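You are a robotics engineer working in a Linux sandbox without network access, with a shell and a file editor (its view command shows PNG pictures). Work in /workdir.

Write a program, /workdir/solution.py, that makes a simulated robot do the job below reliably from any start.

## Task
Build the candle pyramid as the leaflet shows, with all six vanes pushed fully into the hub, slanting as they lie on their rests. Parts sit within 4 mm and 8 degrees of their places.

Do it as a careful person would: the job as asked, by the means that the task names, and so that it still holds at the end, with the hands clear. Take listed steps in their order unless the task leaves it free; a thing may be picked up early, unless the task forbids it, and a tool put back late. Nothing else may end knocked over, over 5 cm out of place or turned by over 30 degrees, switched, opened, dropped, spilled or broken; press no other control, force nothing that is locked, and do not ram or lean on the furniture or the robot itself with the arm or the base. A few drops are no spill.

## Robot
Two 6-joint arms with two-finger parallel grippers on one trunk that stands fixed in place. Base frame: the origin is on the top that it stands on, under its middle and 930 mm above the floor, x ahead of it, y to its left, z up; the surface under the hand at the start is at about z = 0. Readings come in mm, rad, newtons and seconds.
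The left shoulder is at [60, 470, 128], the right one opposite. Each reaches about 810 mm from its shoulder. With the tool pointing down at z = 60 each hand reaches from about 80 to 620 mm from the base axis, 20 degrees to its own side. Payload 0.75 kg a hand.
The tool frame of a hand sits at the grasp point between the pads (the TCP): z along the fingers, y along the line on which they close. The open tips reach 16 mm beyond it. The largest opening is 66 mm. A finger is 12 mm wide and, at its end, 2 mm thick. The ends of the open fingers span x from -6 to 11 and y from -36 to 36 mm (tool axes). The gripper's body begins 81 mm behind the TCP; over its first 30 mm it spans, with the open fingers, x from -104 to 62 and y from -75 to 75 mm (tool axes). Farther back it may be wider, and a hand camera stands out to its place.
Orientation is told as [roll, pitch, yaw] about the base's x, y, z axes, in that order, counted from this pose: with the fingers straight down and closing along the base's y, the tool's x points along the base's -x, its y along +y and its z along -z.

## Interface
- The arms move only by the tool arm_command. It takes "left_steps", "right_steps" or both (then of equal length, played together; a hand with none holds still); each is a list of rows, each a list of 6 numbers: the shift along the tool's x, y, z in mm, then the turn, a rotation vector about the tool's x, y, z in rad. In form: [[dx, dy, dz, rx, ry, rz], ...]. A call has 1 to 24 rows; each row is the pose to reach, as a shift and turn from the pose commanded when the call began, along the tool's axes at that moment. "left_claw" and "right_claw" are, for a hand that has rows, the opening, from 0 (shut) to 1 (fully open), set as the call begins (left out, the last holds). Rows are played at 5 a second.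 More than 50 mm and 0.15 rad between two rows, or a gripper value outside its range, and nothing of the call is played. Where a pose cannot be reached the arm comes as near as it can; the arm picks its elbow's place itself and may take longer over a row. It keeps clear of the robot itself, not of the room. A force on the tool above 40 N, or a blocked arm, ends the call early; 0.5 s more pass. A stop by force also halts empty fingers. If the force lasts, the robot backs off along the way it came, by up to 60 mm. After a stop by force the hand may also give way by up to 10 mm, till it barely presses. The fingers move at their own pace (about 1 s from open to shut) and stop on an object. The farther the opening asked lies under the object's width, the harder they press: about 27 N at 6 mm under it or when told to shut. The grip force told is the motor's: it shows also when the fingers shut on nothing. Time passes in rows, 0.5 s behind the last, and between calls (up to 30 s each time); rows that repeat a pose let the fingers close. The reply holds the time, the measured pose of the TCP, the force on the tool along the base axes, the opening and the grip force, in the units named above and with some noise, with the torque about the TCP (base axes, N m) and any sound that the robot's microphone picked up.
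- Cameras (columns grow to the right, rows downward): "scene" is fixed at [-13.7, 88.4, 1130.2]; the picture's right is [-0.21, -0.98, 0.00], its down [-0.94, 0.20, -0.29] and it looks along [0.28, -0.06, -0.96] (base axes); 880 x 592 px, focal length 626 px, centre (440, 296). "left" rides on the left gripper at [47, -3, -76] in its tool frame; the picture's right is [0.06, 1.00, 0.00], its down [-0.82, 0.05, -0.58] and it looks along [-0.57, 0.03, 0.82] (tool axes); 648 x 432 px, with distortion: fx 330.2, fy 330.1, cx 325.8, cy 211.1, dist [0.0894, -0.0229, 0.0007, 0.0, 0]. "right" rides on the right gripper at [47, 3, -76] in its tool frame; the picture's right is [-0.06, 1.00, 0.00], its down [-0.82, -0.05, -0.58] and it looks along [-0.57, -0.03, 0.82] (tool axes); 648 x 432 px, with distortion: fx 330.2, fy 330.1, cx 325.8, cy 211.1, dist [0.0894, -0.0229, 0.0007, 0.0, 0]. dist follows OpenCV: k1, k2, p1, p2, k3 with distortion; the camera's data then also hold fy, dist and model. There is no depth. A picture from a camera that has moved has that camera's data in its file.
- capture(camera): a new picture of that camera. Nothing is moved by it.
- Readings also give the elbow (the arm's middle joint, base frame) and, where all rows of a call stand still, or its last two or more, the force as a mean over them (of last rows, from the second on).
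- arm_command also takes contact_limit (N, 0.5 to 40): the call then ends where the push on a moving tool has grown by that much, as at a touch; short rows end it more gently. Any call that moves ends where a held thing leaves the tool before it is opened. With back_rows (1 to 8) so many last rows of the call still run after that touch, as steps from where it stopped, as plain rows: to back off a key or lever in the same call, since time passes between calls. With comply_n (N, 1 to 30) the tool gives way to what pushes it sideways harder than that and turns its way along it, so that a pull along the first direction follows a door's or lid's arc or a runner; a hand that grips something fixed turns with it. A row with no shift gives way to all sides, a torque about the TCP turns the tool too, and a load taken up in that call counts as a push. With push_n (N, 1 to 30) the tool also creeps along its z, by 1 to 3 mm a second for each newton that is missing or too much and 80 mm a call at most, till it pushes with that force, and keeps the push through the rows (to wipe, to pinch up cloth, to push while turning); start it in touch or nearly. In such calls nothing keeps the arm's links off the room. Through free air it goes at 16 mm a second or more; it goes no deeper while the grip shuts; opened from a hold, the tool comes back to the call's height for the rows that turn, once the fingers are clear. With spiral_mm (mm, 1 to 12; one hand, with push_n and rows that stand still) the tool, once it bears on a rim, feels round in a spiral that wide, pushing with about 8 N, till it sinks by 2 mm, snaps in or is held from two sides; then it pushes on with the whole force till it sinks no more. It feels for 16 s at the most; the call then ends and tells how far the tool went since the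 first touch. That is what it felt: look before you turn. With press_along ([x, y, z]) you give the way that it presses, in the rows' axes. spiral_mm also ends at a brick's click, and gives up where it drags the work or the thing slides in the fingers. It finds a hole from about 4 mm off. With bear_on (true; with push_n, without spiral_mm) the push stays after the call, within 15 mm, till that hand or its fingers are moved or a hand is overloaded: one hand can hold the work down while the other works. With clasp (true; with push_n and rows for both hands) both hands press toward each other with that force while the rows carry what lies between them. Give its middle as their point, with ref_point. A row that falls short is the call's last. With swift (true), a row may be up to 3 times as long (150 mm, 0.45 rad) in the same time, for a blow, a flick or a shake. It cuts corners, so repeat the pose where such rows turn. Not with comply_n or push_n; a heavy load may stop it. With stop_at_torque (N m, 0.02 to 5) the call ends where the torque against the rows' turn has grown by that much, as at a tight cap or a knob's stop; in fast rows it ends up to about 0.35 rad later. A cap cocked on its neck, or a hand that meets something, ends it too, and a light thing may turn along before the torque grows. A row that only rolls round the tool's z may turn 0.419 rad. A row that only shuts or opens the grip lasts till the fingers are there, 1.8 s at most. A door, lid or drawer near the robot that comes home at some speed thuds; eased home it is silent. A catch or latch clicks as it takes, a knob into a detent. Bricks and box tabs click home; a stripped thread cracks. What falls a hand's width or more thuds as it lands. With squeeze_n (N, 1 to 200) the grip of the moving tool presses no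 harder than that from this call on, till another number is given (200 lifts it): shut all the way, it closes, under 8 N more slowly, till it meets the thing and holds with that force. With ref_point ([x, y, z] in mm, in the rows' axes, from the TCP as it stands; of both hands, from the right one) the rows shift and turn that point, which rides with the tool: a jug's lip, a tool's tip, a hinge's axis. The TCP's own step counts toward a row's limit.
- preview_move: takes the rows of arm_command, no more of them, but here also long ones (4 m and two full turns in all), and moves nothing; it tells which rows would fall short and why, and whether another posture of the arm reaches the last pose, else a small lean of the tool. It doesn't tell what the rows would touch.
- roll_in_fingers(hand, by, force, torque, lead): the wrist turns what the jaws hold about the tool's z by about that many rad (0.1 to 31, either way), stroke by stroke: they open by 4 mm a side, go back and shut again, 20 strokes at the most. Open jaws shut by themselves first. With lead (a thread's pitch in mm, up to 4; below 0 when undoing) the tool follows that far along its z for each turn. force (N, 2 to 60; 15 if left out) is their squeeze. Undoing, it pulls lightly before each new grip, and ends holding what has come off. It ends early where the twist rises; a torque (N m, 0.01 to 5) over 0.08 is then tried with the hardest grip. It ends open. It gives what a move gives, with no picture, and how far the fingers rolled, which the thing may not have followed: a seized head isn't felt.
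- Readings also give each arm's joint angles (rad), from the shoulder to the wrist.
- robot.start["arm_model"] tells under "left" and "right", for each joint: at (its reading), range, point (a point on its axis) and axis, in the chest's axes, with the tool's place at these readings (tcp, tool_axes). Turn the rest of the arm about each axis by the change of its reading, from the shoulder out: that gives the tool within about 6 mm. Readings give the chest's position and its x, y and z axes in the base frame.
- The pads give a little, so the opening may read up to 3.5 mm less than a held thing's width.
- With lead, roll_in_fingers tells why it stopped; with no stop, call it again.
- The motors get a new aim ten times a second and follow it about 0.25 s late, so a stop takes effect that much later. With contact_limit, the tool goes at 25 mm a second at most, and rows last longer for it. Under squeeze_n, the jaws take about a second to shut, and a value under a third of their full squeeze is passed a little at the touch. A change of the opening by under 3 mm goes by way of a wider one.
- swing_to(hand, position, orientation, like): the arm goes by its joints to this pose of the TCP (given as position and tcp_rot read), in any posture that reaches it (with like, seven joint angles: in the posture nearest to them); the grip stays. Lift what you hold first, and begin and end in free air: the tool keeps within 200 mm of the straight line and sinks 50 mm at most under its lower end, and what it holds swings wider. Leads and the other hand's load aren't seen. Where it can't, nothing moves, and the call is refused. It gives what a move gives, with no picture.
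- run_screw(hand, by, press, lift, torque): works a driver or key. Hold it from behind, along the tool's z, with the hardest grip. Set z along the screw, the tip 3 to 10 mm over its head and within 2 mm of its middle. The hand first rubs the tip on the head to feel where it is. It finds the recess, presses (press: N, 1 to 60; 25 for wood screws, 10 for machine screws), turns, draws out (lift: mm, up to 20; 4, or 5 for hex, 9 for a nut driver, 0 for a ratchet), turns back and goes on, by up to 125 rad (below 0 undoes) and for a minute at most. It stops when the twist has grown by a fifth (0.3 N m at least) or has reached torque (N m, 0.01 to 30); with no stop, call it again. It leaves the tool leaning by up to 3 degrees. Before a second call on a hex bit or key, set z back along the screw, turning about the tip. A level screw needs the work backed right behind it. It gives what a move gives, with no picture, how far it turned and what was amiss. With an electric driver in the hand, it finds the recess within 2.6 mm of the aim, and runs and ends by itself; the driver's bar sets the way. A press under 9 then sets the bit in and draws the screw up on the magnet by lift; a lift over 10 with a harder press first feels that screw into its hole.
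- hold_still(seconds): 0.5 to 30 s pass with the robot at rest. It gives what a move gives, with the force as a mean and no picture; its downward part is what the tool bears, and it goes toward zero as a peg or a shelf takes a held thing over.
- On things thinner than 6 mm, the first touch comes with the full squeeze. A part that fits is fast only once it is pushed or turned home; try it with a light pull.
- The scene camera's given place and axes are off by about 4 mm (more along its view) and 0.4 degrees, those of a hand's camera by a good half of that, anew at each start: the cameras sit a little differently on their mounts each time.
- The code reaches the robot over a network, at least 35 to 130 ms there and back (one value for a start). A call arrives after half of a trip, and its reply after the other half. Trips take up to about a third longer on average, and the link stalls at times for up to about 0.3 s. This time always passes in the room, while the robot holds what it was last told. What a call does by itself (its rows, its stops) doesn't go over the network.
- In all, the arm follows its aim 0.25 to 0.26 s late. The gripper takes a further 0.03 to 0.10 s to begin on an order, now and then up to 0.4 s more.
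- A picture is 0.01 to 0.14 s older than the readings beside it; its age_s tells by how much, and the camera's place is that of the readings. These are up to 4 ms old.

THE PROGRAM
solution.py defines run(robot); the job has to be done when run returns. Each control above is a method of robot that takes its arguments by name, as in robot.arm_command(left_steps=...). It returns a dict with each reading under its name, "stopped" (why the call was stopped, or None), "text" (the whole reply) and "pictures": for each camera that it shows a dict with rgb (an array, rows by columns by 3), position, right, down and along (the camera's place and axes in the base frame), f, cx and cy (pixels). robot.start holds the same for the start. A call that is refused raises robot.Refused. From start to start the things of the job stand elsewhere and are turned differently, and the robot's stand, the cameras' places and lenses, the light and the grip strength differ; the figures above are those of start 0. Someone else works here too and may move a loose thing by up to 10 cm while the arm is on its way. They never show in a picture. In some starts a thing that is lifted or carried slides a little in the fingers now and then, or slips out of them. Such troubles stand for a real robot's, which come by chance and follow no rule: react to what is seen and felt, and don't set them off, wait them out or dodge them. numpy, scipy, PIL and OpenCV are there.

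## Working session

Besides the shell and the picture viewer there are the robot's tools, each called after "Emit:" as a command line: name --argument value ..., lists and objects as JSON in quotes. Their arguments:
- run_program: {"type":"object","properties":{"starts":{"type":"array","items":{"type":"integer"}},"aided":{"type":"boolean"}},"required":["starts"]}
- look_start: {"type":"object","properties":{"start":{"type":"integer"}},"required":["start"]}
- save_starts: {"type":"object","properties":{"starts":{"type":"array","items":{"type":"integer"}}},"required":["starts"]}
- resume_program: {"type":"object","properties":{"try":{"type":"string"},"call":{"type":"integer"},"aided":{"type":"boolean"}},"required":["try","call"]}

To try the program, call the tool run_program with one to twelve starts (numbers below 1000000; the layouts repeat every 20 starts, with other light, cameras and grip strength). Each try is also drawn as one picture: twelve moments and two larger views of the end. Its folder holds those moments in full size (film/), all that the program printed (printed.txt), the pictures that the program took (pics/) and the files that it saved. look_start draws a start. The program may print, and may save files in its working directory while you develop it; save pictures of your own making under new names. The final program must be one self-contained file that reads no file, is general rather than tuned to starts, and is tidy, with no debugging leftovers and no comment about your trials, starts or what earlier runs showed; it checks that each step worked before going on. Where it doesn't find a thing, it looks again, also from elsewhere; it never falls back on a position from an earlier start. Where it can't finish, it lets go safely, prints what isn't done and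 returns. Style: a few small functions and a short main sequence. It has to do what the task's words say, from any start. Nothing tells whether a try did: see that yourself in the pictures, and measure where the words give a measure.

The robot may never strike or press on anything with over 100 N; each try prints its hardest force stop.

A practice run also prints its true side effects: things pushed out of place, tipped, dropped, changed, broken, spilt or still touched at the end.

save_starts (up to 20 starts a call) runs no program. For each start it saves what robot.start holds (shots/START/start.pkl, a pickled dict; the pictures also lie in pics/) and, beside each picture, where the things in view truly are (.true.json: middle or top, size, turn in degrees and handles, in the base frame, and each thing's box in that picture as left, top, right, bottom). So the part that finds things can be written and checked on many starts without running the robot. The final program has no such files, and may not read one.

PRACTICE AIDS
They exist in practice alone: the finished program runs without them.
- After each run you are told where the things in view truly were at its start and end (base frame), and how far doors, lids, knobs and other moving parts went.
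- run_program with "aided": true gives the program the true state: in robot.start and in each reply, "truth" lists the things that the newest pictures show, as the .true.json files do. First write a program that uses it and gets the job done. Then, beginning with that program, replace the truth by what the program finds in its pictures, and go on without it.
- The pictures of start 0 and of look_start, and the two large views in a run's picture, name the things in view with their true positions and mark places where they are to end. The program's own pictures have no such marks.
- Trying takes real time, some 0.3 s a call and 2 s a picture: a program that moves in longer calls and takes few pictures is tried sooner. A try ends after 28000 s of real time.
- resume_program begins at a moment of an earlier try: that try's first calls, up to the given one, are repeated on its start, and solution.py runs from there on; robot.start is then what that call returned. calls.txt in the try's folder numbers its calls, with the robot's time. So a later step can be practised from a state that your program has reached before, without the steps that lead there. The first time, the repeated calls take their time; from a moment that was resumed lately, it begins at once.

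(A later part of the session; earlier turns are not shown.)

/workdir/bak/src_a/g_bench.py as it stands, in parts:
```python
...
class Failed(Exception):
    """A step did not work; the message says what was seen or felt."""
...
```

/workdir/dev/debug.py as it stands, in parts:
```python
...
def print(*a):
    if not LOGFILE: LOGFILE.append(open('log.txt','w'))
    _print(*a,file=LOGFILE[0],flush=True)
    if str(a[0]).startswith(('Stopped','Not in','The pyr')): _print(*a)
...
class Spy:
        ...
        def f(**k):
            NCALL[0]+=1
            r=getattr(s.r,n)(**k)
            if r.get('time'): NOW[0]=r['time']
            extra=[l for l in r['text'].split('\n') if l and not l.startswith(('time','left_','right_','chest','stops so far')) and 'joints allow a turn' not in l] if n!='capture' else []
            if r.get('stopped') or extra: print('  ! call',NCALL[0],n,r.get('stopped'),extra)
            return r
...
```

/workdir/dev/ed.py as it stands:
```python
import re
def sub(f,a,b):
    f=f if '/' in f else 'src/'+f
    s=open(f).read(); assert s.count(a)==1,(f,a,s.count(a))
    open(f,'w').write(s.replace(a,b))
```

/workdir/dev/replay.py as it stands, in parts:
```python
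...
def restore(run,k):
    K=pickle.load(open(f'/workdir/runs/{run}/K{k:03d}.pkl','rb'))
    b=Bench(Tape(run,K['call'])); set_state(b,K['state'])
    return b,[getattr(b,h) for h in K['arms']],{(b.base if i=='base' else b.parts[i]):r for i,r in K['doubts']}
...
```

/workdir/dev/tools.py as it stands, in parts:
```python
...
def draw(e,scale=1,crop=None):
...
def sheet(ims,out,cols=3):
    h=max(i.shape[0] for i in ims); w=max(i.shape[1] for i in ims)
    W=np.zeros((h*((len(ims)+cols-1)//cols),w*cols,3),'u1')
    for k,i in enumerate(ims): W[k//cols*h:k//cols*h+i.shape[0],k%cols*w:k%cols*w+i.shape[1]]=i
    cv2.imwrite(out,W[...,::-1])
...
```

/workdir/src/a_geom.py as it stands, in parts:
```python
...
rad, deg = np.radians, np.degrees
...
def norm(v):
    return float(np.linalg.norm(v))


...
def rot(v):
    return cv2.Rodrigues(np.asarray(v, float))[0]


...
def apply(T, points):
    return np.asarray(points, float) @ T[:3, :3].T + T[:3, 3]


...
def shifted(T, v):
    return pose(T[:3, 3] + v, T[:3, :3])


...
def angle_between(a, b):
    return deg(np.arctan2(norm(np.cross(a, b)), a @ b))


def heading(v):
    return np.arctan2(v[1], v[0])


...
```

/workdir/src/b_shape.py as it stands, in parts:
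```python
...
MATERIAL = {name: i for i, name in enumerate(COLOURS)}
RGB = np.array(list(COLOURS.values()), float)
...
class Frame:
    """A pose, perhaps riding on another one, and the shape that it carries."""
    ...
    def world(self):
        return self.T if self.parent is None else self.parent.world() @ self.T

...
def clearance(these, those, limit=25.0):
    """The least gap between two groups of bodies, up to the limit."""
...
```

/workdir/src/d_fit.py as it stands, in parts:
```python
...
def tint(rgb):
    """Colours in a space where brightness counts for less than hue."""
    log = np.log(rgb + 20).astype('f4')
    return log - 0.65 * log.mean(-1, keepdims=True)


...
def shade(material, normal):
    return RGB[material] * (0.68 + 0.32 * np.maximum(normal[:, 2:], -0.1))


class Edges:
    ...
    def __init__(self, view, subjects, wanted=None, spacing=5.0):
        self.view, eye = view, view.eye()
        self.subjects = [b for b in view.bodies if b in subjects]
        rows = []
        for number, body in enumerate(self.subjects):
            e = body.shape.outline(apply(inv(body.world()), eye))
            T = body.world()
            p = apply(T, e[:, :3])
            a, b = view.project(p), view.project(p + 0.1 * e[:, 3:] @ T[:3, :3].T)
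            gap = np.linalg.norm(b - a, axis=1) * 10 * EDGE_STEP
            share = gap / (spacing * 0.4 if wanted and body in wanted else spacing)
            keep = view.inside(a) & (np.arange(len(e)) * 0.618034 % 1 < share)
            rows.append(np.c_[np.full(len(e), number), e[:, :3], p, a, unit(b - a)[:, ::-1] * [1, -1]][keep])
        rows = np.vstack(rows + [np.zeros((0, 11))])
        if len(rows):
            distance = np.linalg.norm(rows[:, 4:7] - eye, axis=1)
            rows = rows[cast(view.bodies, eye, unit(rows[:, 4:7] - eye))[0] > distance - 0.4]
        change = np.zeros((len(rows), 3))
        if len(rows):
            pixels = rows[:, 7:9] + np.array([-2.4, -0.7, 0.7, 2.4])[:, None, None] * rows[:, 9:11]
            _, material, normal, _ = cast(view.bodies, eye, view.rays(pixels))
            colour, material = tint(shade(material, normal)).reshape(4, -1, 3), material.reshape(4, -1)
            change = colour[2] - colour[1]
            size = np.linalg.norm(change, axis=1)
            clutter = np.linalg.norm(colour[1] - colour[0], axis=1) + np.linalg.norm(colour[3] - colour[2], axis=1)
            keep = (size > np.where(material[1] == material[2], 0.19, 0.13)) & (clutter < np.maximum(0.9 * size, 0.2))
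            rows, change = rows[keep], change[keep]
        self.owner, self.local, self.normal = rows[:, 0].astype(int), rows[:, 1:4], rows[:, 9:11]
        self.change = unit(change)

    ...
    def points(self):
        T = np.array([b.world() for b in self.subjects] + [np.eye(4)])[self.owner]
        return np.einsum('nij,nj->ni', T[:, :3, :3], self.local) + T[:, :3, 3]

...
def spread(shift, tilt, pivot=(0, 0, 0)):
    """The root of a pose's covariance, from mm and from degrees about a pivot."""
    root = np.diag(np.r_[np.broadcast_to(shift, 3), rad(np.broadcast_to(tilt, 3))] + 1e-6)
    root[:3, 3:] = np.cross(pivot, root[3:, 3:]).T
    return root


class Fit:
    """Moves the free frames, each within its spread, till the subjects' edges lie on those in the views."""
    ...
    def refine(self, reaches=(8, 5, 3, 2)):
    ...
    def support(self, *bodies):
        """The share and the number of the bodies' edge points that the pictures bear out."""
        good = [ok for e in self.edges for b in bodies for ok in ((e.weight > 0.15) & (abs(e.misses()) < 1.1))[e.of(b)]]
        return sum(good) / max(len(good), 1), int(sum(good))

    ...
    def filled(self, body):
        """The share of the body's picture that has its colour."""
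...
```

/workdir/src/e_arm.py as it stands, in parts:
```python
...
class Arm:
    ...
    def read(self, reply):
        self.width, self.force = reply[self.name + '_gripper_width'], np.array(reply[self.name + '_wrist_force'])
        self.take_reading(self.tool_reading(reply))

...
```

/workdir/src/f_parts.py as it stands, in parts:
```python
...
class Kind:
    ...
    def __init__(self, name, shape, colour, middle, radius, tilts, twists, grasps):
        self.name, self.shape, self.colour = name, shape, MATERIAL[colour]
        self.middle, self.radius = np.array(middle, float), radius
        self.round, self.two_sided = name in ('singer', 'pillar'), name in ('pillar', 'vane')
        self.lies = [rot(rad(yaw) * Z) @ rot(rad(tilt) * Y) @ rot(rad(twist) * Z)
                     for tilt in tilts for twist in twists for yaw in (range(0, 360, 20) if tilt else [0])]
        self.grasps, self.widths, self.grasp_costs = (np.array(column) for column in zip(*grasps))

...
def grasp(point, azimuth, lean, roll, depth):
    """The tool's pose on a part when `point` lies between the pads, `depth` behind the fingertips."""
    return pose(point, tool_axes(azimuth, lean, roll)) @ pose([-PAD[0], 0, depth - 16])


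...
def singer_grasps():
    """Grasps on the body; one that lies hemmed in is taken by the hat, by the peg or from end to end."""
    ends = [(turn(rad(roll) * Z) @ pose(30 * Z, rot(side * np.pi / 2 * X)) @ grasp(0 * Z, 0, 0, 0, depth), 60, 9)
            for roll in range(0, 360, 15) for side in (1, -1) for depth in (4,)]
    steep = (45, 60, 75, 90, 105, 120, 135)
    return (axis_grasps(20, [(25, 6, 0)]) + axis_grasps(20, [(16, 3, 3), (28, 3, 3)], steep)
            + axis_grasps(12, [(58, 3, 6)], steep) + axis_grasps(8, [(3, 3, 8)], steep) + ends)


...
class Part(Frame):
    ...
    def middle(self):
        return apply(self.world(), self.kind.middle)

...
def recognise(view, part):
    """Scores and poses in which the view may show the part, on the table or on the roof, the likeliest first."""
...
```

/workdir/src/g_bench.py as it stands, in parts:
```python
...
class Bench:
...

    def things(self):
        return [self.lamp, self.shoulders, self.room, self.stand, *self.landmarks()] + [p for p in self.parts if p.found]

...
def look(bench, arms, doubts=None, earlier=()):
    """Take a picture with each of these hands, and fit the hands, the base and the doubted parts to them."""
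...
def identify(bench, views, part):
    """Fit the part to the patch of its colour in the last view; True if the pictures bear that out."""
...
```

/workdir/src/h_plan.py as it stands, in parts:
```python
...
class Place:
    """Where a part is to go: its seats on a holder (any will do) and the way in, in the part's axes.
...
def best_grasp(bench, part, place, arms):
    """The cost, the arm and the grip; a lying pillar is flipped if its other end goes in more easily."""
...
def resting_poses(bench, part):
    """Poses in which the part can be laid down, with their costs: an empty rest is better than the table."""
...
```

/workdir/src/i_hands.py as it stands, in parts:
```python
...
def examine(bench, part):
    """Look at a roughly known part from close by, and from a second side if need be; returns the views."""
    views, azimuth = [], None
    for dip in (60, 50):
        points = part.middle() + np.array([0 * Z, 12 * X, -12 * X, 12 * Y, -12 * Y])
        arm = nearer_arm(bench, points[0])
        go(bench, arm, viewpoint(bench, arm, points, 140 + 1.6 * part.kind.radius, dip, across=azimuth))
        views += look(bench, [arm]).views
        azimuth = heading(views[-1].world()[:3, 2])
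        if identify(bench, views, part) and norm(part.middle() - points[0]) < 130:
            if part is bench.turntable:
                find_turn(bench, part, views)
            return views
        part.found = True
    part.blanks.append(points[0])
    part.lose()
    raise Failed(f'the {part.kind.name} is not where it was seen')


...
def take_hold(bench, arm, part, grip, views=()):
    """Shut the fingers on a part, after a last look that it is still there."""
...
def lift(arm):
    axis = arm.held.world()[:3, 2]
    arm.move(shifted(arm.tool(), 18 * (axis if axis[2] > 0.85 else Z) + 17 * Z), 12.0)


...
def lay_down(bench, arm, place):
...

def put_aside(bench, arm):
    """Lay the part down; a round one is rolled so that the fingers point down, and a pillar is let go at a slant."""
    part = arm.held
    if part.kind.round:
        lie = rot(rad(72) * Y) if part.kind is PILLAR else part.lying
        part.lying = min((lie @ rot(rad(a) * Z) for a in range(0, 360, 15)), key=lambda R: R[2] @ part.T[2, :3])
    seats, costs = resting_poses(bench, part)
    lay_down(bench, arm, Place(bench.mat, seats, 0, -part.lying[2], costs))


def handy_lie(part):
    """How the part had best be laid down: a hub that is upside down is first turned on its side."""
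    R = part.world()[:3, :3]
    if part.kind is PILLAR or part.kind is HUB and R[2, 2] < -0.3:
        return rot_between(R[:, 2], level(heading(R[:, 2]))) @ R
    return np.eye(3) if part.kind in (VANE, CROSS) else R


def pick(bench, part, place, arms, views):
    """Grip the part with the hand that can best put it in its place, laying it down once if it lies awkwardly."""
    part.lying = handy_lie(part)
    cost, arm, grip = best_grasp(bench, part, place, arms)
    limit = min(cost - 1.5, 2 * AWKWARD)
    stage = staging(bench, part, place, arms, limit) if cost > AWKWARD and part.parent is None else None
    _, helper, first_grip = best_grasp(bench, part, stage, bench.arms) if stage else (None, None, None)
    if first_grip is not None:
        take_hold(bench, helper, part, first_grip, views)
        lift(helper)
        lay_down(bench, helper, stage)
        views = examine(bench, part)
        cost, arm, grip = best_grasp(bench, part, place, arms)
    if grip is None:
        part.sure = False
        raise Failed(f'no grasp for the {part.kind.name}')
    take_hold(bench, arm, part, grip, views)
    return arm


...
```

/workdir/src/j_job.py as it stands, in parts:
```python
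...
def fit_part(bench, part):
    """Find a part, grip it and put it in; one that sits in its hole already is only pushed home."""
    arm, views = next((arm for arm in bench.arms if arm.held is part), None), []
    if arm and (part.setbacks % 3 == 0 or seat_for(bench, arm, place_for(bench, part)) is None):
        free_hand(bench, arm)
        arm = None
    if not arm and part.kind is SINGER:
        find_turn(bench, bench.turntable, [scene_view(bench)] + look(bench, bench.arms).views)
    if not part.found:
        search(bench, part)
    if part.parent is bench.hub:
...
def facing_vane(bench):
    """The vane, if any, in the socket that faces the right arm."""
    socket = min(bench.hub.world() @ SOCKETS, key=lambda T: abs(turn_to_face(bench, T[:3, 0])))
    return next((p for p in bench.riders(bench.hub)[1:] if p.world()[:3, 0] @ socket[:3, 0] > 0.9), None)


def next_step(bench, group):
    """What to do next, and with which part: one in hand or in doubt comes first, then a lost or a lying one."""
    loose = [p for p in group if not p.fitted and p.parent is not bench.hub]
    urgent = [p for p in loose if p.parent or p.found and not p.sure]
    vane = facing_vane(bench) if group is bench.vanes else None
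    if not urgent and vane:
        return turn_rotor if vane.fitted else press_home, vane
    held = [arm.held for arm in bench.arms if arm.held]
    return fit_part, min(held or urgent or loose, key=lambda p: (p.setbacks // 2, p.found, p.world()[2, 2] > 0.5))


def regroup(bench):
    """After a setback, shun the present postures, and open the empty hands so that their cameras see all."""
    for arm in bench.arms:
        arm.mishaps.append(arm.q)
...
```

```bash
cd /workdir; export OMP_NUM_THREADS=1; sed -n 175,280p src/d_fit.py; sed -n 3,9p src/b_shape.py; cat > dev/t24.py <<'E'
exec(open('/workdir/dev/replay.py').read())
ims=[]
for run,k,pi in eval(sys.argv[1]):
    b,arms,d=restore(run,k); part=b.parts[pi]
    v=look(b,arms[:1]).views[0]
    v.bodies=[x for x in v.bodies if x is not part]
    im=RGB[v.materials].astype('u1'); im[v.materials==part.kind.colour]=(255,255,0)
    found=recognise(v,part); print(run,k,[(int(s),apply(T,part.kind.middle).round().tolist(),round(heading(T[:3,2])*57.3),round(angle_between(T[:3,2],Z))) for s,T in found[:3]])
    ok=identify(b,[v],part); f=Fit([v],[part],{part:part.spread(.01,.01)}).refine((2,))
    print('   ',ok,part.middle().round(),'tilt%.0f'%angle_between(part.T[:3,2],Z),'%.2f/%d'%f.support(part),'fill %.2f'%f.filled(part))
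    ims+= [im,draw(f.edges[0])]
sheet(ims,'/tmp/a.png',4)
E
python3 dev/t24.py "[('023_start123',k,7) for k in (67,69,71,94)]"
```

```text
    root = np.diag(np.r_[np.broadcast_to(shift, 3), rad(np.broadcast_to(tilt, 3))] + 1e-6)
    root[:3, 3:] = np.cross(pivot, root[3:, 3:]).T
    return root


class Fit:
    """Moves the free frames, each within its spread, till the subjects' edges lie on those in the views."""

    def __init__(self, views, subjects, free):
        self.views, self.subjects, self.frames = views, subjects, list(free)
        self.prior = [f.T.copy() for f in self.frames]
        self.root = np.zeros((6 * len(free),) * 2)
        for k, f in enumerate(self.frames):
            self.root[6 * k:6 * k + 6, 6 * k:6 * k + 6] = free[f]
        self.x = np.zeros(len(self.root))

    def set(self, x):
        self.x = x
        for f, T, v in zip(self.frames, self.prior, (self.root @ x).reshape(-1, 6)):
            f.T = T @ step(v)

    def sample(self, spacing=5.0):
        self.edges = [Edges(v, self.subjects, self.frames, spacing) for v in self.views]

    def sweep(self, width=2.5, budget=5000):
        """Try a grid over the freedoms that move the edges most; returns the grid's step in pixels."""
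        self.sample(9.0)
        sets = [(e, *e.motion(self.frames)) for e in self.edges if len(e.owner)]
        if not sets:
            return 0
        A = np.vstack([J.reshape(-1, len(self.x)) for _, _, J in sets]) @ self.root
        size, modes = np.linalg.eigh(A.T @ A / (len(A) / 2))
        size, pitch = np.sqrt(np.maximum(size, 1e-12)), 2.0
        while np.prod(2 * np.floor(width * size / pitch) + 1) > budget:
            pitch *= 1.1
        ticks = [np.arange(-n, n + 1) * pitch / s for s, n in zip(size, np.floor(width * size / pitch))]
        grid = np.array(list(itertools.product(*ticks))) @ modes.T
        score, count = np.zeros(len(grid)), 0
        for e, pixels, J in sets:
            soft = cv2.GaussianBlur(e.view.tint, (0, 0), pitch * 0.5)
            slopes = np.dstack([np.gradient(soft, axis=1), np.gradient(soft, axis=0)]).reshape(-1, 6) * (pitch + 1)
            want = (e.normal[:, :, None] * e.change[:, None]).reshape(-1, 6).astype('f4')
            for i in range(0, len(pixels), 1 + len(pixels) // 400):
                at = np.clip(pixels[i] + 0.5 + grid @ (J[i] @ self.root).T, 0, e.view.size - 1).astype(int)
                g = slopes[at[:, 1] * e.view.size[0] + at[:, 0]]
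                power = np.sum(g * g, 1)
                score += np.maximum(g @ want[i], 0) ** 2 / (power + 0.004)
                count += 1
        self.set(self.x + grid[np.argmax(score / count - 0.004 * np.sum((grid + self.x) ** 2, 1))])
        return pitch

    def solve(self, softness):
        for _ in range(4):
            H, g = np.eye(len(self.x)), -self.x
            for e in self.edges:
                pixels, J = e.motion(self.frames)
                A = np.einsum('nk,nkj->nj', e.normal, J) @ self.root
                miss = np.sum((e.found - pixels) * e.normal, 1)
                w = e.weight / (1 + (miss / softness) ** 2) ** 2 / max(softness, 1.0) ** 2
                H, g = H + A.T @ (A * w[:, None]), g + A.T @ (w * miss)
            self.set(self.x + np.linalg.solve(H, g))
        self.covariance = self.root @ np.linalg.inv(H) @ self.root.T

    def refine(self, reaches=(8, 5, 3, 2)):
        self.x = np.linalg.solve(self.root, np.concatenate([offset(T, f.T) for T, f in zip(self.prior, self.frames)]))
        for reach in reaches:
            self.sample()
            for _ in range(2):
                for e in self.edges:
                    e.search(reach)
                self.solve(reach * 0.5)
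        return self

    def expected(self, body):
        """The number of the body's edge points that the pictures should show."""
        return sum(e.of(body).sum() for e in self.edges)

    def support(self, *bodies):
        """The share and the number of the bodies' edge points that the pictures bear out."""
        good = [ok for e in self.edges for b in bodies for ok in ((e.weight > 0.15) & (abs(e.misses()) < 1.1))[e.of(b)]]
        return sum(good) / max(len(good), 1), int(sum(good))

    def merit(self, *bodies):
        share, count = self.support(*bodies)
        return share * share * count

    def first_view(self):
        """This fit, with all views but the first left out of its verdicts."""
        self.views, self.edges = self.views[:1], self.edges[:1]
        return self

    def filled(self, body):
        """The share of the body's picture that has its colour."""
        matches = [[]]
        for view in self.views:
            corners = np.clip(view.project(apply(body.world(), body.shape.skin)), 0, view.size - 1).astype(int)
            (x0, y0), (x1, y1) = corners.min(0), corners.max(0) + 1
            pixels = np.mgrid[x0:x1:3, y0:y1:3].reshape(2, -1).T
            _, material, _, number = view.expect(pixels)
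            own = np.array([b is body for b in view.bodies] + [False])[number]
            matches.append((view.materials[pixels[:, 1], pixels[:, 0]] == material)[own])
        return np.concatenate(matches).sum() / max(len(np.concatenate(matches)), 1)

    def doubt(self, frame):
        k = 6 * self.frames.index(frame)
        return self.covariance[k:k + 6, k:k + 6]
# ---------------------------------------------------------------- shapes

COLOURS = dict(table=(182, 160, 143), mat=(125, 133, 124), walnut=(122, 89, 73), pine=(240, 212, 162),
               brass=(190, 145, 62), red=(188, 46, 41), black=(45, 45, 48), green=(88, 148, 104),
               paper=(240, 238, 235), steel=(120, 120, 118), hole=(38, 26, 22), knot=(120, 95, 60),
               socket=(95, 16, 18), robot=(48, 48, 50), unknown=(170, 165, 160))
MATERIAL = {name: i for i, name in enumerate(COLOURS)}
023_start123 67 [(39, [112.0, -491.0, 24.0], 180, 75), (38, [99.0, -492.0, 24.0], 20, 75), (25, [116.0, -498.0, 10.0], 0, 90)]
    True [ 109. -489.   24.] tilt79 0.60/104 fill 0.91
023_start123 69 [(95, [8.0, -489.0, 24.0], 0, 75), (91, [19.0, -490.0, 24.0], 160, 75), (84, [19.0, -490.0, 24.0], 0, 75)]
    True [  11. -488.   24.] tilt76 0.58/93 fill 0.89
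023_start123 71 [(101, [1.0, -489.0, 24.0], 0, 75), (96, [17.0, -492.0, 24.0], 160, 75), (66, [4.0, -496.0, 10.0], 0, 90)]
    True [  23. -485.   35.] tilt62 0.56/61 fill 0.86
023_start123 94 [(97, [9.0, -495.0, 24.0], 0, 75), (80, [3.0, -494.0, 24.0], 160, 75), (69, [7.0, -500.0, 10.0], 0, 90)]
    True [   5. -494.   22.] tilt84 0.65/53 fill 0.91
```

View /tmp/a.png

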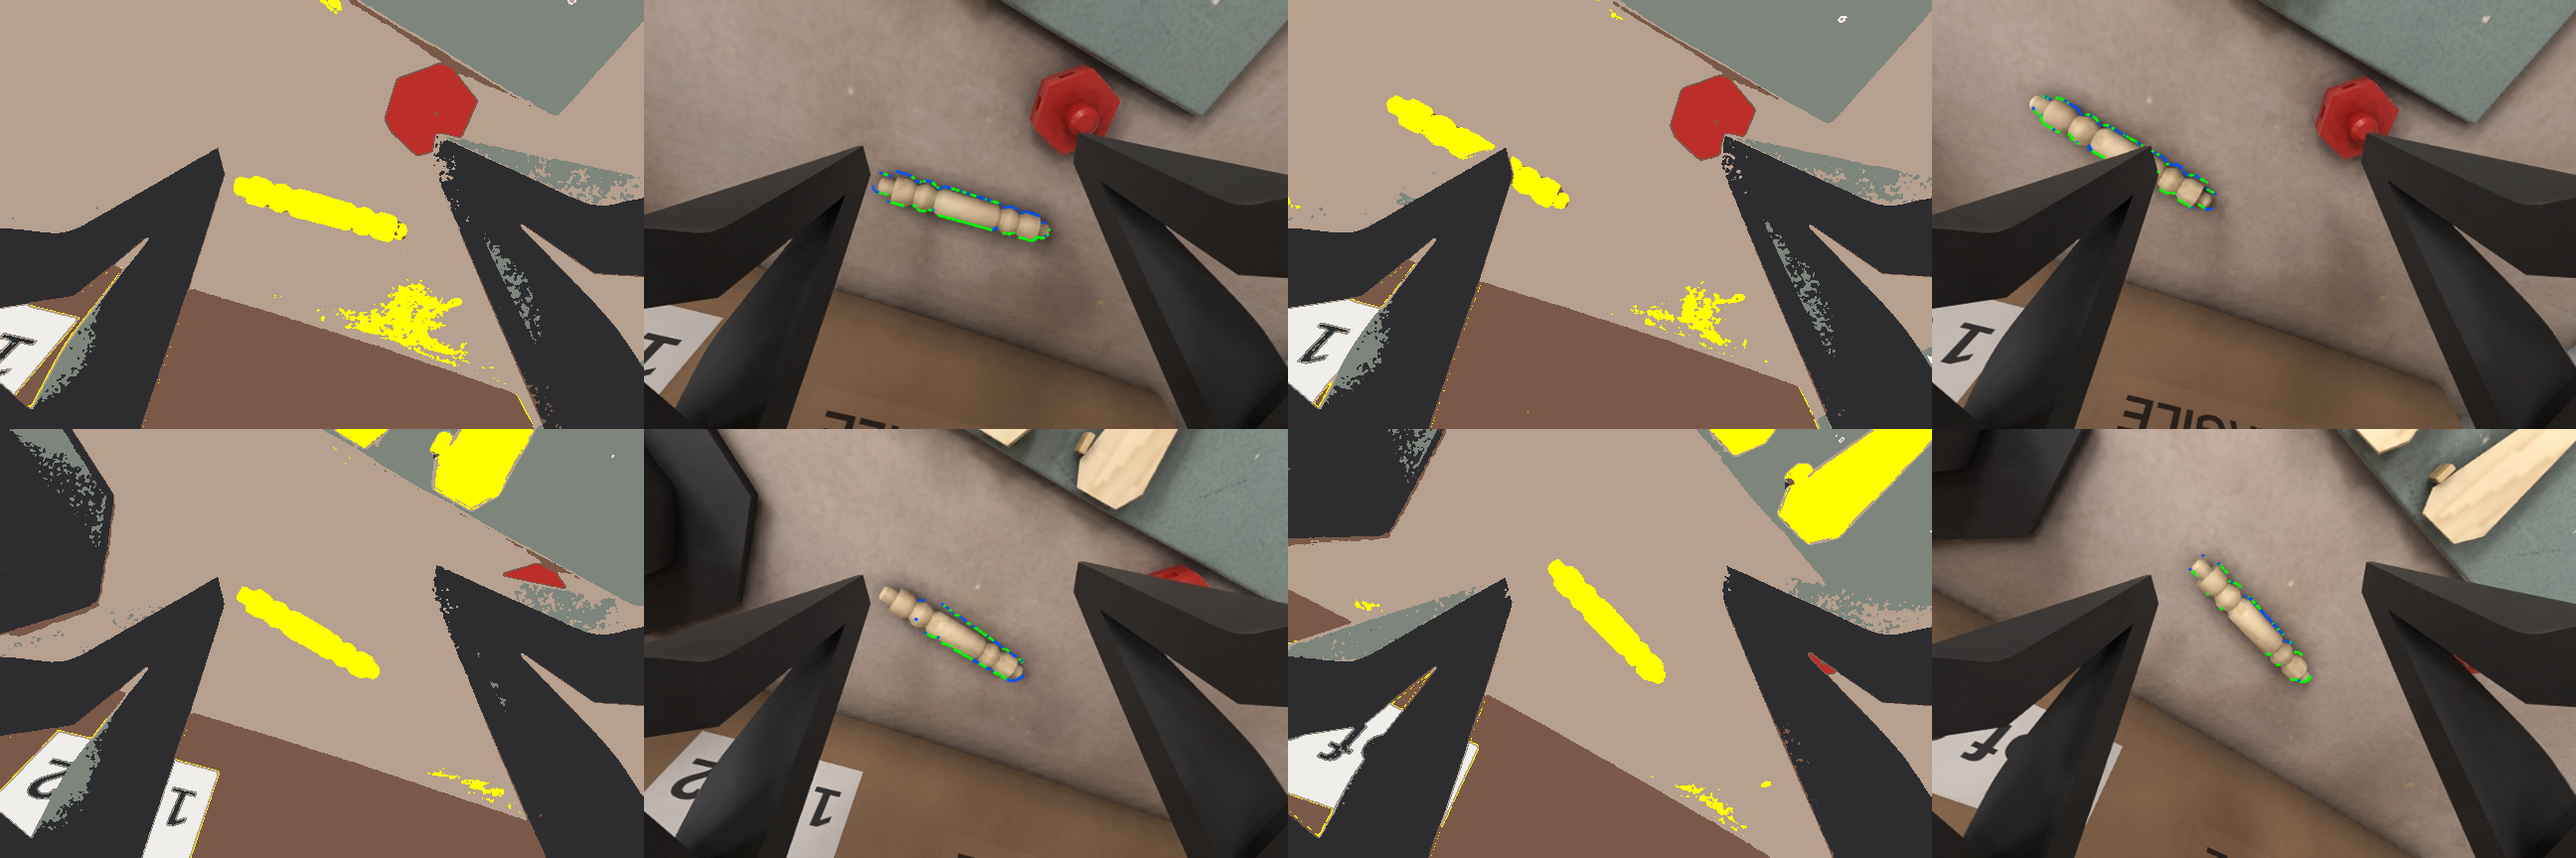

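```bash
cd /workdir; export OMP_NUM_THREADS=1; python3 - <<'E'
exec(open('dev/ed.py').read())
sub('f_parts.py',"""        self.lies = [rot(rad(yaw) * Z) @ rot(rad(tilt) * Y) @ rot(rad(twist) * Z)
                     for tilt in tilts for twist in twists for yaw in (range(0, 360, 20) if tilt else [0])]""","""        yaws = range(0, 360, 10 if self.two_sided else 20)
        self.lies = [rot(rad(yaw) * Z) @ rot(rad(tilt) * Y) @ rot(rad(twist) * Z)
                     for tilt in tilts for twist in twists for yaw in (yaws if tilt else [0])]""")
sub('f_parts.py',"for roll in range(0, 360, 15) for side in (1, -1) for depth in (4,)]","for roll in range(0, 360, 10) for side in (1, -1)]")
sub('f_parts.py',"grasp(0 * Z, 0, 0, 0, depth), 60, 9)","grasp(0 * Z, 0, 0, 0, 2.5), 60, 9)")
E
python3 dev/t24.py "[('023_start123',k,7) for k in (67,69,71,94,96,98,100,102)]"; grep -n "true\|truly" -i runs/023_start123/*.txt | head -3
```

```text
023_start123 67 [(39, [112.0, -491.0, 24.0], 180, 75), (38, [99.0, -492.0, 24.0], 20, 75), (35, [110.0, -495.0, 10.0], 10, 90)]
    True [ 109. -489.   24.] tilt79 0.60/104 fill 0.91
023_start123 69 [(95, [8.0, -489.0, 24.0], 0, 75), (91, [19.0, -490.0, 24.0], 160, 75), (89, [5.0, -497.0, 10.0], 170, 90)]
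    True [  11. -488.   24.] tilt76 0.58/93 fill 0.89
023_start123 71 [(106, [10.0, -499.0, 10.0], 170, 90), (106, [10.0, -499.0, 10.0], -10, 90), (101, [1.0, -489.0, 24.0], 0, 75)]
    True [  23. -485.   35.] tilt62 0.56/61 fill 0.86
023_start123 94 [(104, [7.0, -500.0, 10.0], 170, 90), (104, [7.0, -500.0, 10.0], -10, 90), (97, [9.0, -495.0, 24.0], 0, 75)]
    True [   5. -494.   22.] tilt84 0.65/53 fill 0.91
023_start123 96 [(115, [6.0, -494.0, 24.0], 0, 75), (110, [10.0, -499.0, 10.0], 170, 90), (110, [10.0, -499.0, 10.0], -10, 90)]
    True [  10. -498.   11.] tilt90 0.60/54 fill 0.94
023_start123 98 [(112, [11.0, -503.0, 10.0], 170, 90), (112, [11.0, -503.0, 10.0], -10, 90), (105, [1.0, -493.0, 24.0], 0, 75)]
    True [   6. -493.   26.] tilt82 0.60/93 fill 0.90
023_start123 100 [(66, [10.0, -502.0, 10.0], 170, 90), (66, [10.0, -502.0, 10.0], -10, 90), (61, [5.0, -506.0, 24.0], -10, 75)]
    True [  10. -502.   10.] tilt90 0.68/26 fill 0.75
023_start123 102 [(112, [10.0, -500.0, 10.0], 170, 90), (112, [10.0, -500.0, 10.0], -10, 90), (106, [1.0, -492.0, 24.0], 0, 75)]
    True [   7. -491.   25.] tilt81 0.61/80 fill 0.90
runs/023_start123/log.txt:14: identify turntable True [-195.6  178.8    0.5] tilt0.4 yaw13.4 cpu5.4
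runs/023_start123/log.txt:24: identify turntable True [-95.5  73.9  15.9] tilt15.2 yaw179.9 cpu5.6
runs/023_start123/log.txt:40: judged turntable True short 0.1 aside 0.0 turned 0.2
```

```bash
cd /workdir; export OMP_NUM_THREADS=1; python3 - <<'E'
exec(open('dev/ed.py').read())
sub('d_fit.py',"""            colour, material = tint(shade(material, normal)).reshape(4, -1, 3), material.reshape(4, -1)
""","""            rgb, material = shade(material, normal).reshape(4, -1, 3), material.reshape(4, -1)
            in_shadow = (material == MATERIAL['table']) & (material == MATERIAL['pine']).any(0)
            colour = tint(np.where(in_shadow[..., None], SH * rgb, rgb))
""")
E
for sh in 0.85 0.7; do sed -i "s/^SH=.*//" dev/t24.py; sed "1a SH=$sh" dev/t24.py > /tmp/t24.py; python3 /tmp/t24.py "[('023_start123',k,7) for k in (67,69,71,94,96,98,100,102)]" | grep -v start; echo; done
```

```text
    True [ 111. -496.   12.] tilt88 0.96/102 fill 1.00
    True [  10. -497.   10.] tilt90 0.80/72 fill 0.96
    True [   9. -496.   11.] tilt88 0.80/83 fill 0.97
    True [   9. -499.   11.] tilt89 0.98/107 fill 0.98
    True [  10. -499.   13.] tilt87 0.85/87 fill 0.98
    True [   9. -501.   11.] tilt89 0.97/100 fill 0.99
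    True [  10. -502.   11.] tilt89 0.94/99 fill 0.75
    True [   9. -498.   11.] tilt89 0.97/104 fill 0.99

    True [ 110. -497.   11.] tilt89 0.84/165 fill 0.99
    True [  10. -497.   10.] tilt90 0.78/147 fill 0.97
    True [   8. -496.   12.] tilt88 0.64/121 fill 0.97
    True [   8. -499.   12.] tilt88 0.76/149 fill 0.99
    True [  10. -500.   11.] tilt89 0.84/158 fill 1.00
    True [   8. -501.   12.] tilt88 0.72/136 fill 0.97
    True [  10. -502.   11.] tilt89 0.90/169 fill 0.75
    True [   8. -498.   12.] tilt88 0.75/147 fill 0.97
```

```bash
cd /workdir; export OMP_NUM_THREADS=1; cat dev/t21.py; sed -n 1,200p dev/debug.py | cut -c1-220
```

```text
"identify anew on every logged first examine look; report differences"
exec(open('/workdir/dev/replay.py').read())
import re
n=0; tt=[]
for f in sorted(glob.glob('runs/%s_*/log.txt'%sys.argv[1])):
    run=f.split('/')[1]; L=open(f).read().split('\n'); pi=None
    for i,l in enumerate(L):
        m=re.match(r'== state before \w+ (\d+)',l)
        if m: pi=int(m[1])
        if 'DROP' in l or 'Setback' in l: break
        m=re.match(r' identify (\w+) True \[(.*?)\] tilt(\S+)',l)
        if m and L[i-1].startswith(' look'):
            k=int(re.match(r' look(\d+)',L[i-1])[1]); b,arms,d=restore(run,k); part=b.parts[pi]
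            v=look(b,arms).views[0]; t=time.process_time(); ok=identify(b,[v],part); tt.append(time.process_time()-t); n+=1
            dp=norm(part.T[:3,3]-np.array(m[2].split(),float)); dt=angle_between(part.T[:3,2],Z)-float(m[3])
            if not ok or dp>3 or abs(dt)>5: print(run,k,m[1],ok,'moved %.1f tilt %s -> %.1f'%(dp,m[3],dt+float(m[3])),flush=True)
print(n,'cpu mean %.1f max %.1f'%(np.mean(tt),max(tt)))

# ---- development hooks
_print=print; LOGFILE=[]
def print(*a):
    if not LOGFILE: LOGFILE.append(open('log.txt','w'))
    _print(*a,file=LOGFILE[0],flush=True)
    if str(a[0]).startswith(('Stopped','Not in','The pyr')): _print(*a)
LOG=dict(follow=[],calls=[]); NLOOK=[0]; NCALL=[0]; NOW=[0.]
def fmt(T): return '%s tilt%.1f yaw%.1f'%(T[:3,3].round(1),angle_between(T[:3,2],Z),deg(heading(T[:3,0])))
def desc(T): return 'az%.0f lean%.0f %s'%(deg(heading(T[:3,2])),angle_between(T[:3,2],-Z),'up' if T[2,0]>0 else 'dn')
class Spy:
    def __init__(s,r): s.r=r; s.start=r.start; s.Refused=r.Refused
    def __getattr__(s,n):
        def f(**k):
            NCALL[0]+=1
            r=getattr(s.r,n)(**k)
            if r.get('time'): NOW[0]=r['time']
            extra=[l for l in r['text'].split('\n') if l and not l.startswith(('time','left_','right_','chest','stops so far')) and 'joints allow a turn' not in l] if n!='capture' else []
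            if r.get('stopped') or extra: print('  ! call',NCALL[0],n,r.get('stopped'),extra)
            return r
        return f
_look=look
def look(bench,arms,doubts=None,earlier=()):
    t=time.process_time(); before=[a.tool() for a in arms]; P0={p:p.T.copy() for p in doubts or {}}
    NLOOK[0]+=1; pickle.dump(dict(state=get_state(bench),call=NCALL[0],arms=[a.name for a in arms],doubts=[(bench.parts.index(p),r) for p,r in (doubts or {}).items()]),open('K%03d.pkl'%NLOOK[0],'wb'))
    fit=_look(bench,arms,doubts,earlier)
    s=' look%d c%d t%.0f'%(NLOOK[0],NCALL[0],NOW[0])
    for a,T in zip(arms,before):
        o=offset(T,a.tool()); s+=' %s %.1fmm %.2fd'%(a.name[0],norm(o[:3]),deg(norm(o[3:])))
    s+=' marks %.2f/%d'%fit.support(*bench.landmarks())+' base %.2f'%fit.support(bench.base)[0]
    for p,T in P0.items():
        o=offset(T,p.T); s+=' | %s %.2f/%d d%.1f,%.1f %s'%(p.kind.name,*fit.support(p),norm(o[:3]),deg(norm(o[3:])),fmt(p.world()))
    print(s+' cpu%.1f'%(time.process_time()-t))
    ims=[draw(e) for e in fit.edges[:len(arms)]]
    cv2.imwrite('L%03d.jpg'%NLOOK[0],np.hstack(ims)[...,::-1],[1,90])
    return fit
_peek=peek; LAST=['']
def peek(bench,doubts):
    P0={p:p.world() for p in doubts}
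    NLOOK[0]+=1; pickle.dump(dict(state=get_state(bench),call=NCALL[0],arms=['left','right'],doubts=[(bench.parts.index(p),r) for p,r in doubts.items()]),open('K%03d.pkl'%NLOOK[0],'wb'))
    fit=_peek(bench,doubts)
    LAST[0]=' peek%d c%d t%.0f'%(NLOOK[0],NCALL[0],NOW[0])+''.join(' | %s %.2f/%d d%.1f,%.1f'%(p.kind.name,*fit.support(p),norm(offset(T,p.world())[:3]),deg(norm(offset(T,p.world())[3:]))) for p,T in P0.items())
    cv2.imwrite('L%03d.jpg'%NLOOK[0],np.hstack([draw(e) for e in fit.edges])[...,::-1],[1,90])
    return fit
_dc=Insertion.depth_check
def _depth_check(self):
    sf=self.place.shortfall; got=[]
    self.place.shortfall=lambda k,p:(got.append((sf(k,p),offset(self.place.poses[k],p.world()))),got[-1][0])[1]
    r=_dc(self); del self.place.shortfall
    print(LAST[0],'=> short %.1f aside %.1f'%got[0][0][:2],'rot',deg(got[0][1][3:]).round(1),'off',got[0][1][:3].round(1),'' if r[0]<99 else 'REJECTED'); return r
Insertion.depth_check=_depth_check
_judge=judge
def judge(part,place):
    k=int(np.argmin([s[1]+.2*s[2] for s in [place.shortfall(k,part) for k in range(len(place.seats))]])); r=_judge(part,place)
    print(' judged',part.kind.name,r,'short %.1f aside %.1f turned %.1f'%place.shortfall(k,part)); return r
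_ri=Insertion.run_in
def _run_in(self,d):
    _ri(self,d); print('   run_in',d,'miss',(self.part.world()[:3,3]-self.lead(d)[:3,3]).round(1),'nudge',self.nudge.round(1))
Insertion.run_in=_run_in
_ft=find_turn
def find_turn(bench,h,views):
    y=heading(h.T[:3,0]); _ft(bench,h,views); d=deg(wrap(heading(h.T[:3,0])-y))
    if abs(d)>1.5: print('   holes %s %.1f'%(h.kind.name[:3],d))
_follow=Arm.follow
def follow(self,path,*a,**k):
    q0=self.q; r=_follow(self,path,*a,**k)
    LOG['follow'].append((self.name,NOW[0],q0,np.array(path),self.aim,self.q,self.way.copy(),0,self.force,self.held.kind.name if self.held else None))
    return r
Arm.follow=follow
_bg=best_grasp; QUIET=[0]
def best_grasp(bench,part,place,arms):
    t=time.process_time(); c,arm,g=_bg(bench,part,place,arms)
    if not QUIET[0]: print(' grasp',part.kind.name,arm.name,fmt(part.world()),None if g is None else desc(part.world()@g),'cost %.1f cpu%.1f'%(c,time.process_time()-t))
    return c,arm,g
_stg=staging
def staging(*a):
    QUIET[0]=1; t=time.process_time(); r=_stg(*a); QUIET[0]=0; print(' staging',r and len(r.seats),'cpu%.1f'%(time.process_time()-t)); return r
_grip=Arm.grip
def grip(self,w,**k):
    _grip(self,w,**k)
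    if w==0: print('  gripped',self.width)
Arm.grip=grip
_id=identify
def identify(bench,views,part):
    t=time.process_time(); r=_id(bench,views,part); print(' identify',part.kind.name,r,fmt(part.T),'cpu%.1f'%(time.process_time()-t)); return r
def save_state(bench,tag):
    pickle.dump(get_state(bench),open('S%04d.pkl'%NCALL[0],'wb')); print('== state',tag,'call',NCALL[0],'t%.0f'%NOW[0])
def load_state(bench,f):
    set_state(bench,pickle.load(open(f,'rb'))); NCALL[0]=int(f[-8:-4])
_fp=fit_part
def fit_part(bench,part):
    save_state(bench,'before %s %d'%(part.kind.name,bench.parts.index(part))); return _fp(bench,part)
_ph=press_home; _tr=turn_rotor; _pa=put_aside
def press_home(bench,part):
    save_state(bench,'before press %d'%bench.parts.index(part)); return _ph(bench,part)
def turn_rotor(bench,part):
    save_state(bench,'before rotor %d'%bench.parts.index(part)); _tr(bench,part); print('swing left %.0f'%deg(turn_to_face(bench,part.world()[:3,0])-np.pi/3))
_fb=follow_base
def follow_base(bench,views):
    try: _fb(bench,views)
    finally: print('swing base',fmt(bench.base.T))
def put_aside(bench,arm): print('staging aside'); _pa(bench,arm)
_build=build
def build(bench):
    try: _build(bench)
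    except Failed: raise
    except Exception:
        import traceback; print('Trace',traceback.format_exc()); raise
_fih=find_in_hand
def find_in_hand(part,seen):
    T=part.T; r=_fih(part,seen)
    if r: print('swing slid',offset(T,part.T)[:3].round(0),deg(offset(T,part.T)[3:]).round(0))
    return r
_run=run
def run(robot):
    try:
        robot=Spy(robot)
        if not RESUME: return _run(robot)
        robot.start=dict(robot.start,pictures=pickle.load(open('/workdir/shots/0/start.pkl','rb'))['pictures'])
        if 'left_position' not in robot.start: robot.start.update({k:v for k,v in robot.hold_still(seconds=.5).items() if k!='pictures'})
        bench=Bench(robot); load_state(bench,'/workdir/runs/'+RESUME); resumed(bench)
    finally: pickle.dump(LOG,open('log.pkl','wb'))
def resumed(bench):
    try: build(bench)
    except Failed as e: print('Stopped:',e)
    finish(bench)
_route=route
def route(bench,arm,goal):
    t=time.process_time(); r=_route(bench,arm,goal); t=time.process_time()-t
    if t>1.5: print('  route cpu%.1f'%t)
    if r is None:
        print('no route',arm.name,deg(arm.q),deg(goal),[gap_at(bench,arm,q,20) for q in (arm.q,goal)])
    return r
```

```bash
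cd /workdir; export OMP_NUM_THREADS=1; python3 - <<'E'
exec(open('dev/ed.py').read())
sub('d_fit.py',"SH * rgb","0.8 * rgb")
sub('g_bench.py','''    def things(self):''','''    def arm_with(self, part):
        return next((arm for arm in self.arms if arm.held is part), None)

    def things(self):''')
sub('i_hands.py','''    views, azimuth = [], None
    for dip in (60, 50):''','''    views, azimuth, wanted = [], None, 2 if part.setbacks % 3 == 2 else 1
    for dip in (60, 50):''')
sub('i_hands.py',"if identify(bench, views, part) and norm(part.middle() - points[0]) < 130:","if identify(bench, views, part) and norm(part.middle() - points[0]) < 130 and len(views) >= wanted:")
sub('i_hands.py','''def put_aside(bench, arm):
    """Lay the part down; a round one is rolled so that the fingers point down, and a pillar is let go at a slant."""
    part = arm.held
''','''def put_aside(bench, part):
    """Lay a held part down; a round one is rolled so that the fingers point down, and a pillar is let go at a slant."""
''')
sub('i_hands.py',"    lay_down(bench, arm, Place(bench.mat, seats, 0, -part.lying[2], costs))","    lay_down(bench, bench.arm_with(part), Place(bench.mat, seats, 0, -part.lying[2], costs))")
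sub('i_hands.py','''def pick(bench, part, place, arms, views):
    """Grip the part with the hand that can best put it in its place, laying it down once if it lies awkwardly."""
    part.lying = handy_lie(part)
''','''def move_over(bench, part, place, views):
    """Lay the part down elsewhere with whichever hand can; False if neither can."""
    _, arm, grip = best_grasp(bench, part, place, bench.arms)
    if grip is not None:
        take_hold(bench, arm, part, grip, views)
        lift(arm)
        lay_down(bench, arm, place)
    return grip is not None


def clear_away(bench, part, gap):
    """Move the loose part, if any, that would come within this gap of the part as that is lifted."""
    lifted = [Frame(shifted(part.world(), up * Z), part.shape) for up in (8, 16, 24)]
    gaps = {p: clearance(lifted, [p], gap) for p in bench.parts if p.found and p.parent is None and p is not part}
    other = min(gaps, key=gaps.get, default=None)
    if other is None or gaps[other] >= gap:
        return False
    views = examine(bench, other)
    other.lying = handy_lie(other)
    seats = [T for T in resting_poses(bench, other)[0] if norm(apply(T, other.kind.middle) - part.middle()) > 120]
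    return bool(seats) and move_over(bench, other, Place(bench.mat, seats, 0, -other.lying[2]), views)


def pick(bench, part, place, arms, views):
    """Grip the part with the hand that can best put it in its place, laying it down once if it lies awkwardly."""
    if part.parent is None and clear_away(bench, part, 0.5):
        views = examine(bench, part)
    part.lying = handy_lie(part)
''')
sub('i_hands.py','''    _, helper, first_grip = best_grasp(bench, part, stage, bench.arms) if stage else (None, None, None)
    if first_grip is not None:
        take_hold(bench, helper, part, first_grip, views)
        lift(helper)
        lay_down(bench, helper, stage)
        views = examine(bench, part)
''','''    if stage and move_over(bench, part, stage, views):
        views = examine(bench, part)
''')
sub('i_hands.py','''        part.sure = False
        raise Failed(f'no grasp for the {part.kind.name}')''','''        part.sure = False
        clear_away(bench, part, 25)
        raise Failed(f'no grasp for the {part.kind.name}')''')
sub('j_job.py',"        put_aside(bench, arm)\n","        put_aside(bench, part)\n")
sub('j_job.py',"    arm, views = next((arm for arm in bench.arms if arm.held is part), None), []","    arm, views = bench.arm_with(part), []")
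sub('j_job.py','''    vane = facing_vane(bench) if group is bench.vanes else None
    if not urgent and vane:
        return turn_rotor if vane.fitted else press_home, vane
    held = [arm.held for arm in bench.arms if arm.held]
''','''    held = [arm.held for arm in bench.arms if arm.held]
    vane = facing_vane(bench) if group is bench.vanes else None
    if held and held[0] not in group:
        return put_aside, held[0]
    if not urgent and vane:
        return turn_rotor if vane.fitted else press_home, vane
''')
E
grep -n "def clearance" -A22 src/b_shape.py; cat dev/dry.sh; cat dev/fake.py | cut -c1-200
```

```text
131:def clearance(these, those, limit=25.0):
132-    """The least gap between two groups of bodies, up to the limit."""
133-    placed = [[(b.shape, b.world()) for b in group] for group in (these, those)]
134-    balls = [np.array([[*apply(T, sum(s.bounds) / 2), norm(s.bounds[1] - s.bounds[0]) / 2] for s, T in group])
135-             for group in placed]
136-    apart = np.linalg.norm(balls[0][:, None, :3] - balls[1][:, :3], axis=2) - balls[0][:, 3:] - balls[1][:, 3]
137-    for i, j in zip(*np.nonzero(apart < limit)):
138-        (a, A), (b, B) = placed[0][i], placed[1][j]
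139-        D = inv(B) @ A
140-        limit = a.gap(apply(inv(D), b.skin), b.gap(apply(D, a.skin), limit))
141-        if limit <= 0:
142-            break
143-    return limit
144-
145-
146-def pairs_near(rays, centres, radii):
147-    """The rays from the origin that pass through each ball."""
148-    along = rays.astype('f4') @ centres.T.astype('f4')
149-    need = np.sum(centres ** 2, 1) - radii ** 2 - 1
150-    return np.nonzero(along > np.where(need > 0, np.sqrt(abs(need)), -1e9).astype('f4'))
151-
152-
153-def hit_cones(rays, cones):
#!/bin/sh
# dry.sh SECONDS START : dry run of solution.py on the stand-in
cd /workdir; mkdir -p runs/fake$2; OMP_NUM_THREADS=1 timeout $1 python3 -u dev/fk.py $2 > runs/fake$2/printed.txt 2>&1; cp /tmp/fake$2/log.txt runs/fake$2/; dev/ev.sh fake$2; tail -4 runs/fake$2/printed.txt | cut -c1-200
"Dry run on a kinematic stand-in with pictures ray-cast from the model (catches coding slips)."
import sys,os
src=open('/workdir/solution.py').read(); exec(compile(src,'solution.py','exec'))
os.makedirs('/tmp/fake'+sys.argv[1],exist_ok=True)
s=int(sys.argv[1]); st=pickle.load(open(f'/workdir/shots/{s}/start.pkl','rb'))
class Fake:
    class Refused(Exception): pass
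    def __init__(f):
        f.start=st; f.b=b=Bench(f); b.stand.T=pose(-np.r_[BC[s],0]); f.t=0
        tr={}
        for c in ('scene','left','right'):
            for t in json.load(open(f'/workdir/shots/{s}/pics/000_{c}.true.json'))['things']: tr[t['name'],tuple(t['centre'])]=t
        for name,ps in (('green turntable',[b.turntable]),('vane hub',[b.hub]),('carol singer',b.singers)):
            for p,t in zip(ps,[t for t in tr.values() if t['name']==name]):
                R=rot(rad(t['yaw'])*Z)@rot(rad(t['tilt'])*Y); p.T=pose(np.array(t['centre'])-np.r_[BC[s],0]-R@(sum(p.kind.shape.bounds)/2),R); p.found=True
        f.cmd={a.name:a.tool_reading(st) for a in b.arms}
        for a in b.arms: a.show()
    def reply(f):
        r=dict(stopped=None,text='',time=f.t)
        for a in f.b.arms:
            T=a.shoulder@links(a.q)[2]; n=a.name
            r.update({n+'_position':T[:3,3],n+'_tcp_rot':Rotation.from_matrix(T[:3,:3]@POINTING_DOWN).as_euler('xyz'),n+'_gripper_width':a.width,n+'_wrist_force':np.zeros(3),n+'_moment':np.zeros(3),n+
        return r
    def goto(f,a,T):
        q=joints(inv(a.shoulder)@T); sg,fr=sag_and_friction(a.q); sg,fr=sag_and_friction(q+sg); a.q=np.clip(a.q,q+sg-fr,q+sg+fr); a.show()
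    def swing_to(f,hand,position,orientation):
        f.cmd[hand]=pose(position,Rotation.from_euler('xyz',orientation).as_matrix()@POINTING_DOWN); f.goto(getattr(f.b,hand),f.cmd[hand]); f.t+=1.2; return f.reply()
    def hold_still(f,seconds): f.t+=seconds; return f.reply()
    def arm_command(f,**k):
        for a in f.b.arms:
            rows=k.get(a.name+'_steps')
            if not rows: continue
            T0=last=f.cmd[a.name]; assert len(rows)<=24; f.t+=.6+.2*len(rows)
            if a.name+'_claw' in k:
                w=k[a.name+'_claw']*66; f.t+=.6
                if a.held and w>a.width:
                    p=a.held; p.ride(None); a.held=None
                    if p.kind is PILLAR and p.T[2,2]<0: p.flip()
                    if norm(p.T[:2,3])<90 and p.kind is not VANE: p.T[2,3]=dict(turntable=24.4,singer=38.8,pillar=21,cross=142,hub=166)[p.kind.name]
                    if p.kind is VANE: p.ride(f.b.hub)
                if w==0:
                    G=lambda p:p.shape.gap(apply(inv(p.world())@a.hand.T,PAD)[None],50)
                    p=min([p for p in f.b.parts if p.found],key=G)
                    if G(p)<5: w=p.kind.width(inv(p.world())@a.hand.T)-1.5; a.held=p; p.ride(a.hand)
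                a.width=w; a.show()
            for r in rows:
                T=T0@step(np.array(r)); o=offset(last,T); assert norm(o[:3])<=50 and norm(o[3:])<=.15,o; last=T; f.goto(a,T); f.touch(a)
            f.cmd[a.name]=T
        return f.reply()
    def touch(f,a):
        p=a.held
        if not p:
            for v in f.b.vanes if a.width<1 else []:
                if v.parent is not f.b.hub: continue
                c=apply(inv(v.world())@a.hand.T,[-5.8,0,5])
                d=apply(inv(v.world())@a.hand.T,[-9,0,-4])
                if abs(d[1])<10 and abs(d[2])<14 and 100<d[0]<110: v.T=v.T@pose(-min(110-d[0],norm(v.T[:2,3])-8.2)*X)
                elif 10<c[1]<21 and abs(c[2])<8 and 50<c[0]<100: f.b.hub.T=turn(-(21-c[1])/85*Z)@f.b.hub.T
            return
        if p.kind is PILLAR and p.world()[2,2]<-.5: p.flip()
        W=p.world()
        if p.kind is VANE:
            h=f.b.hub; r=np.hypot(*W[:2,3])
            if r<21 and abs(W[2,3]-177)<5:
                h.T=turn(wrap(heading(W[:3,0])-heading(h.T[:3,0]),np.pi/3)*Z)@h.T
                if r<11: p.T=p.T@pose((11-r)*X)
        elif np.hypot(*W[:2,3])<90:
            z=dict(turntable=24.4,singer=38.8,pillar=21,cross=142,hub=166)[p.kind.name]
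            if W[2,3]<z and W[2,2]>.9: p.T=p.T@pose((z-W[2,3])*Z)
    def capture(f,camera):
        p=dict(st['pictures'][camera])
        if camera!='scene':
            a=getattr(f.b,camera); T=a.shoulder@links(a.q)[2]@a.nominal_camera
            p.update(position=T[:3,3],right=T[:3,0],down=T[:3,1],along=T[:3,2])
        v=View(p,camera_pose(p),f.b.stand,f.b.bodies()); w,h=v.size
        px=np.mgrid[0:h:2,0:w:2].reshape(2,-1).T[:,::-1]+.5
        out=[v.expect(c) for c in np.array_split(px,8)]
        col=np.vstack([shade(o[1],o[2]) for o in out]).reshape(h//2,w//2,3)
        p['rgb']=cv2.resize(np.clip(col,0,255).astype('u1'),(w,h)); return dict(pictures={camera:p},text='')
os.chdir('/tmp/fake'+sys.argv[1]); run(Fake())
```

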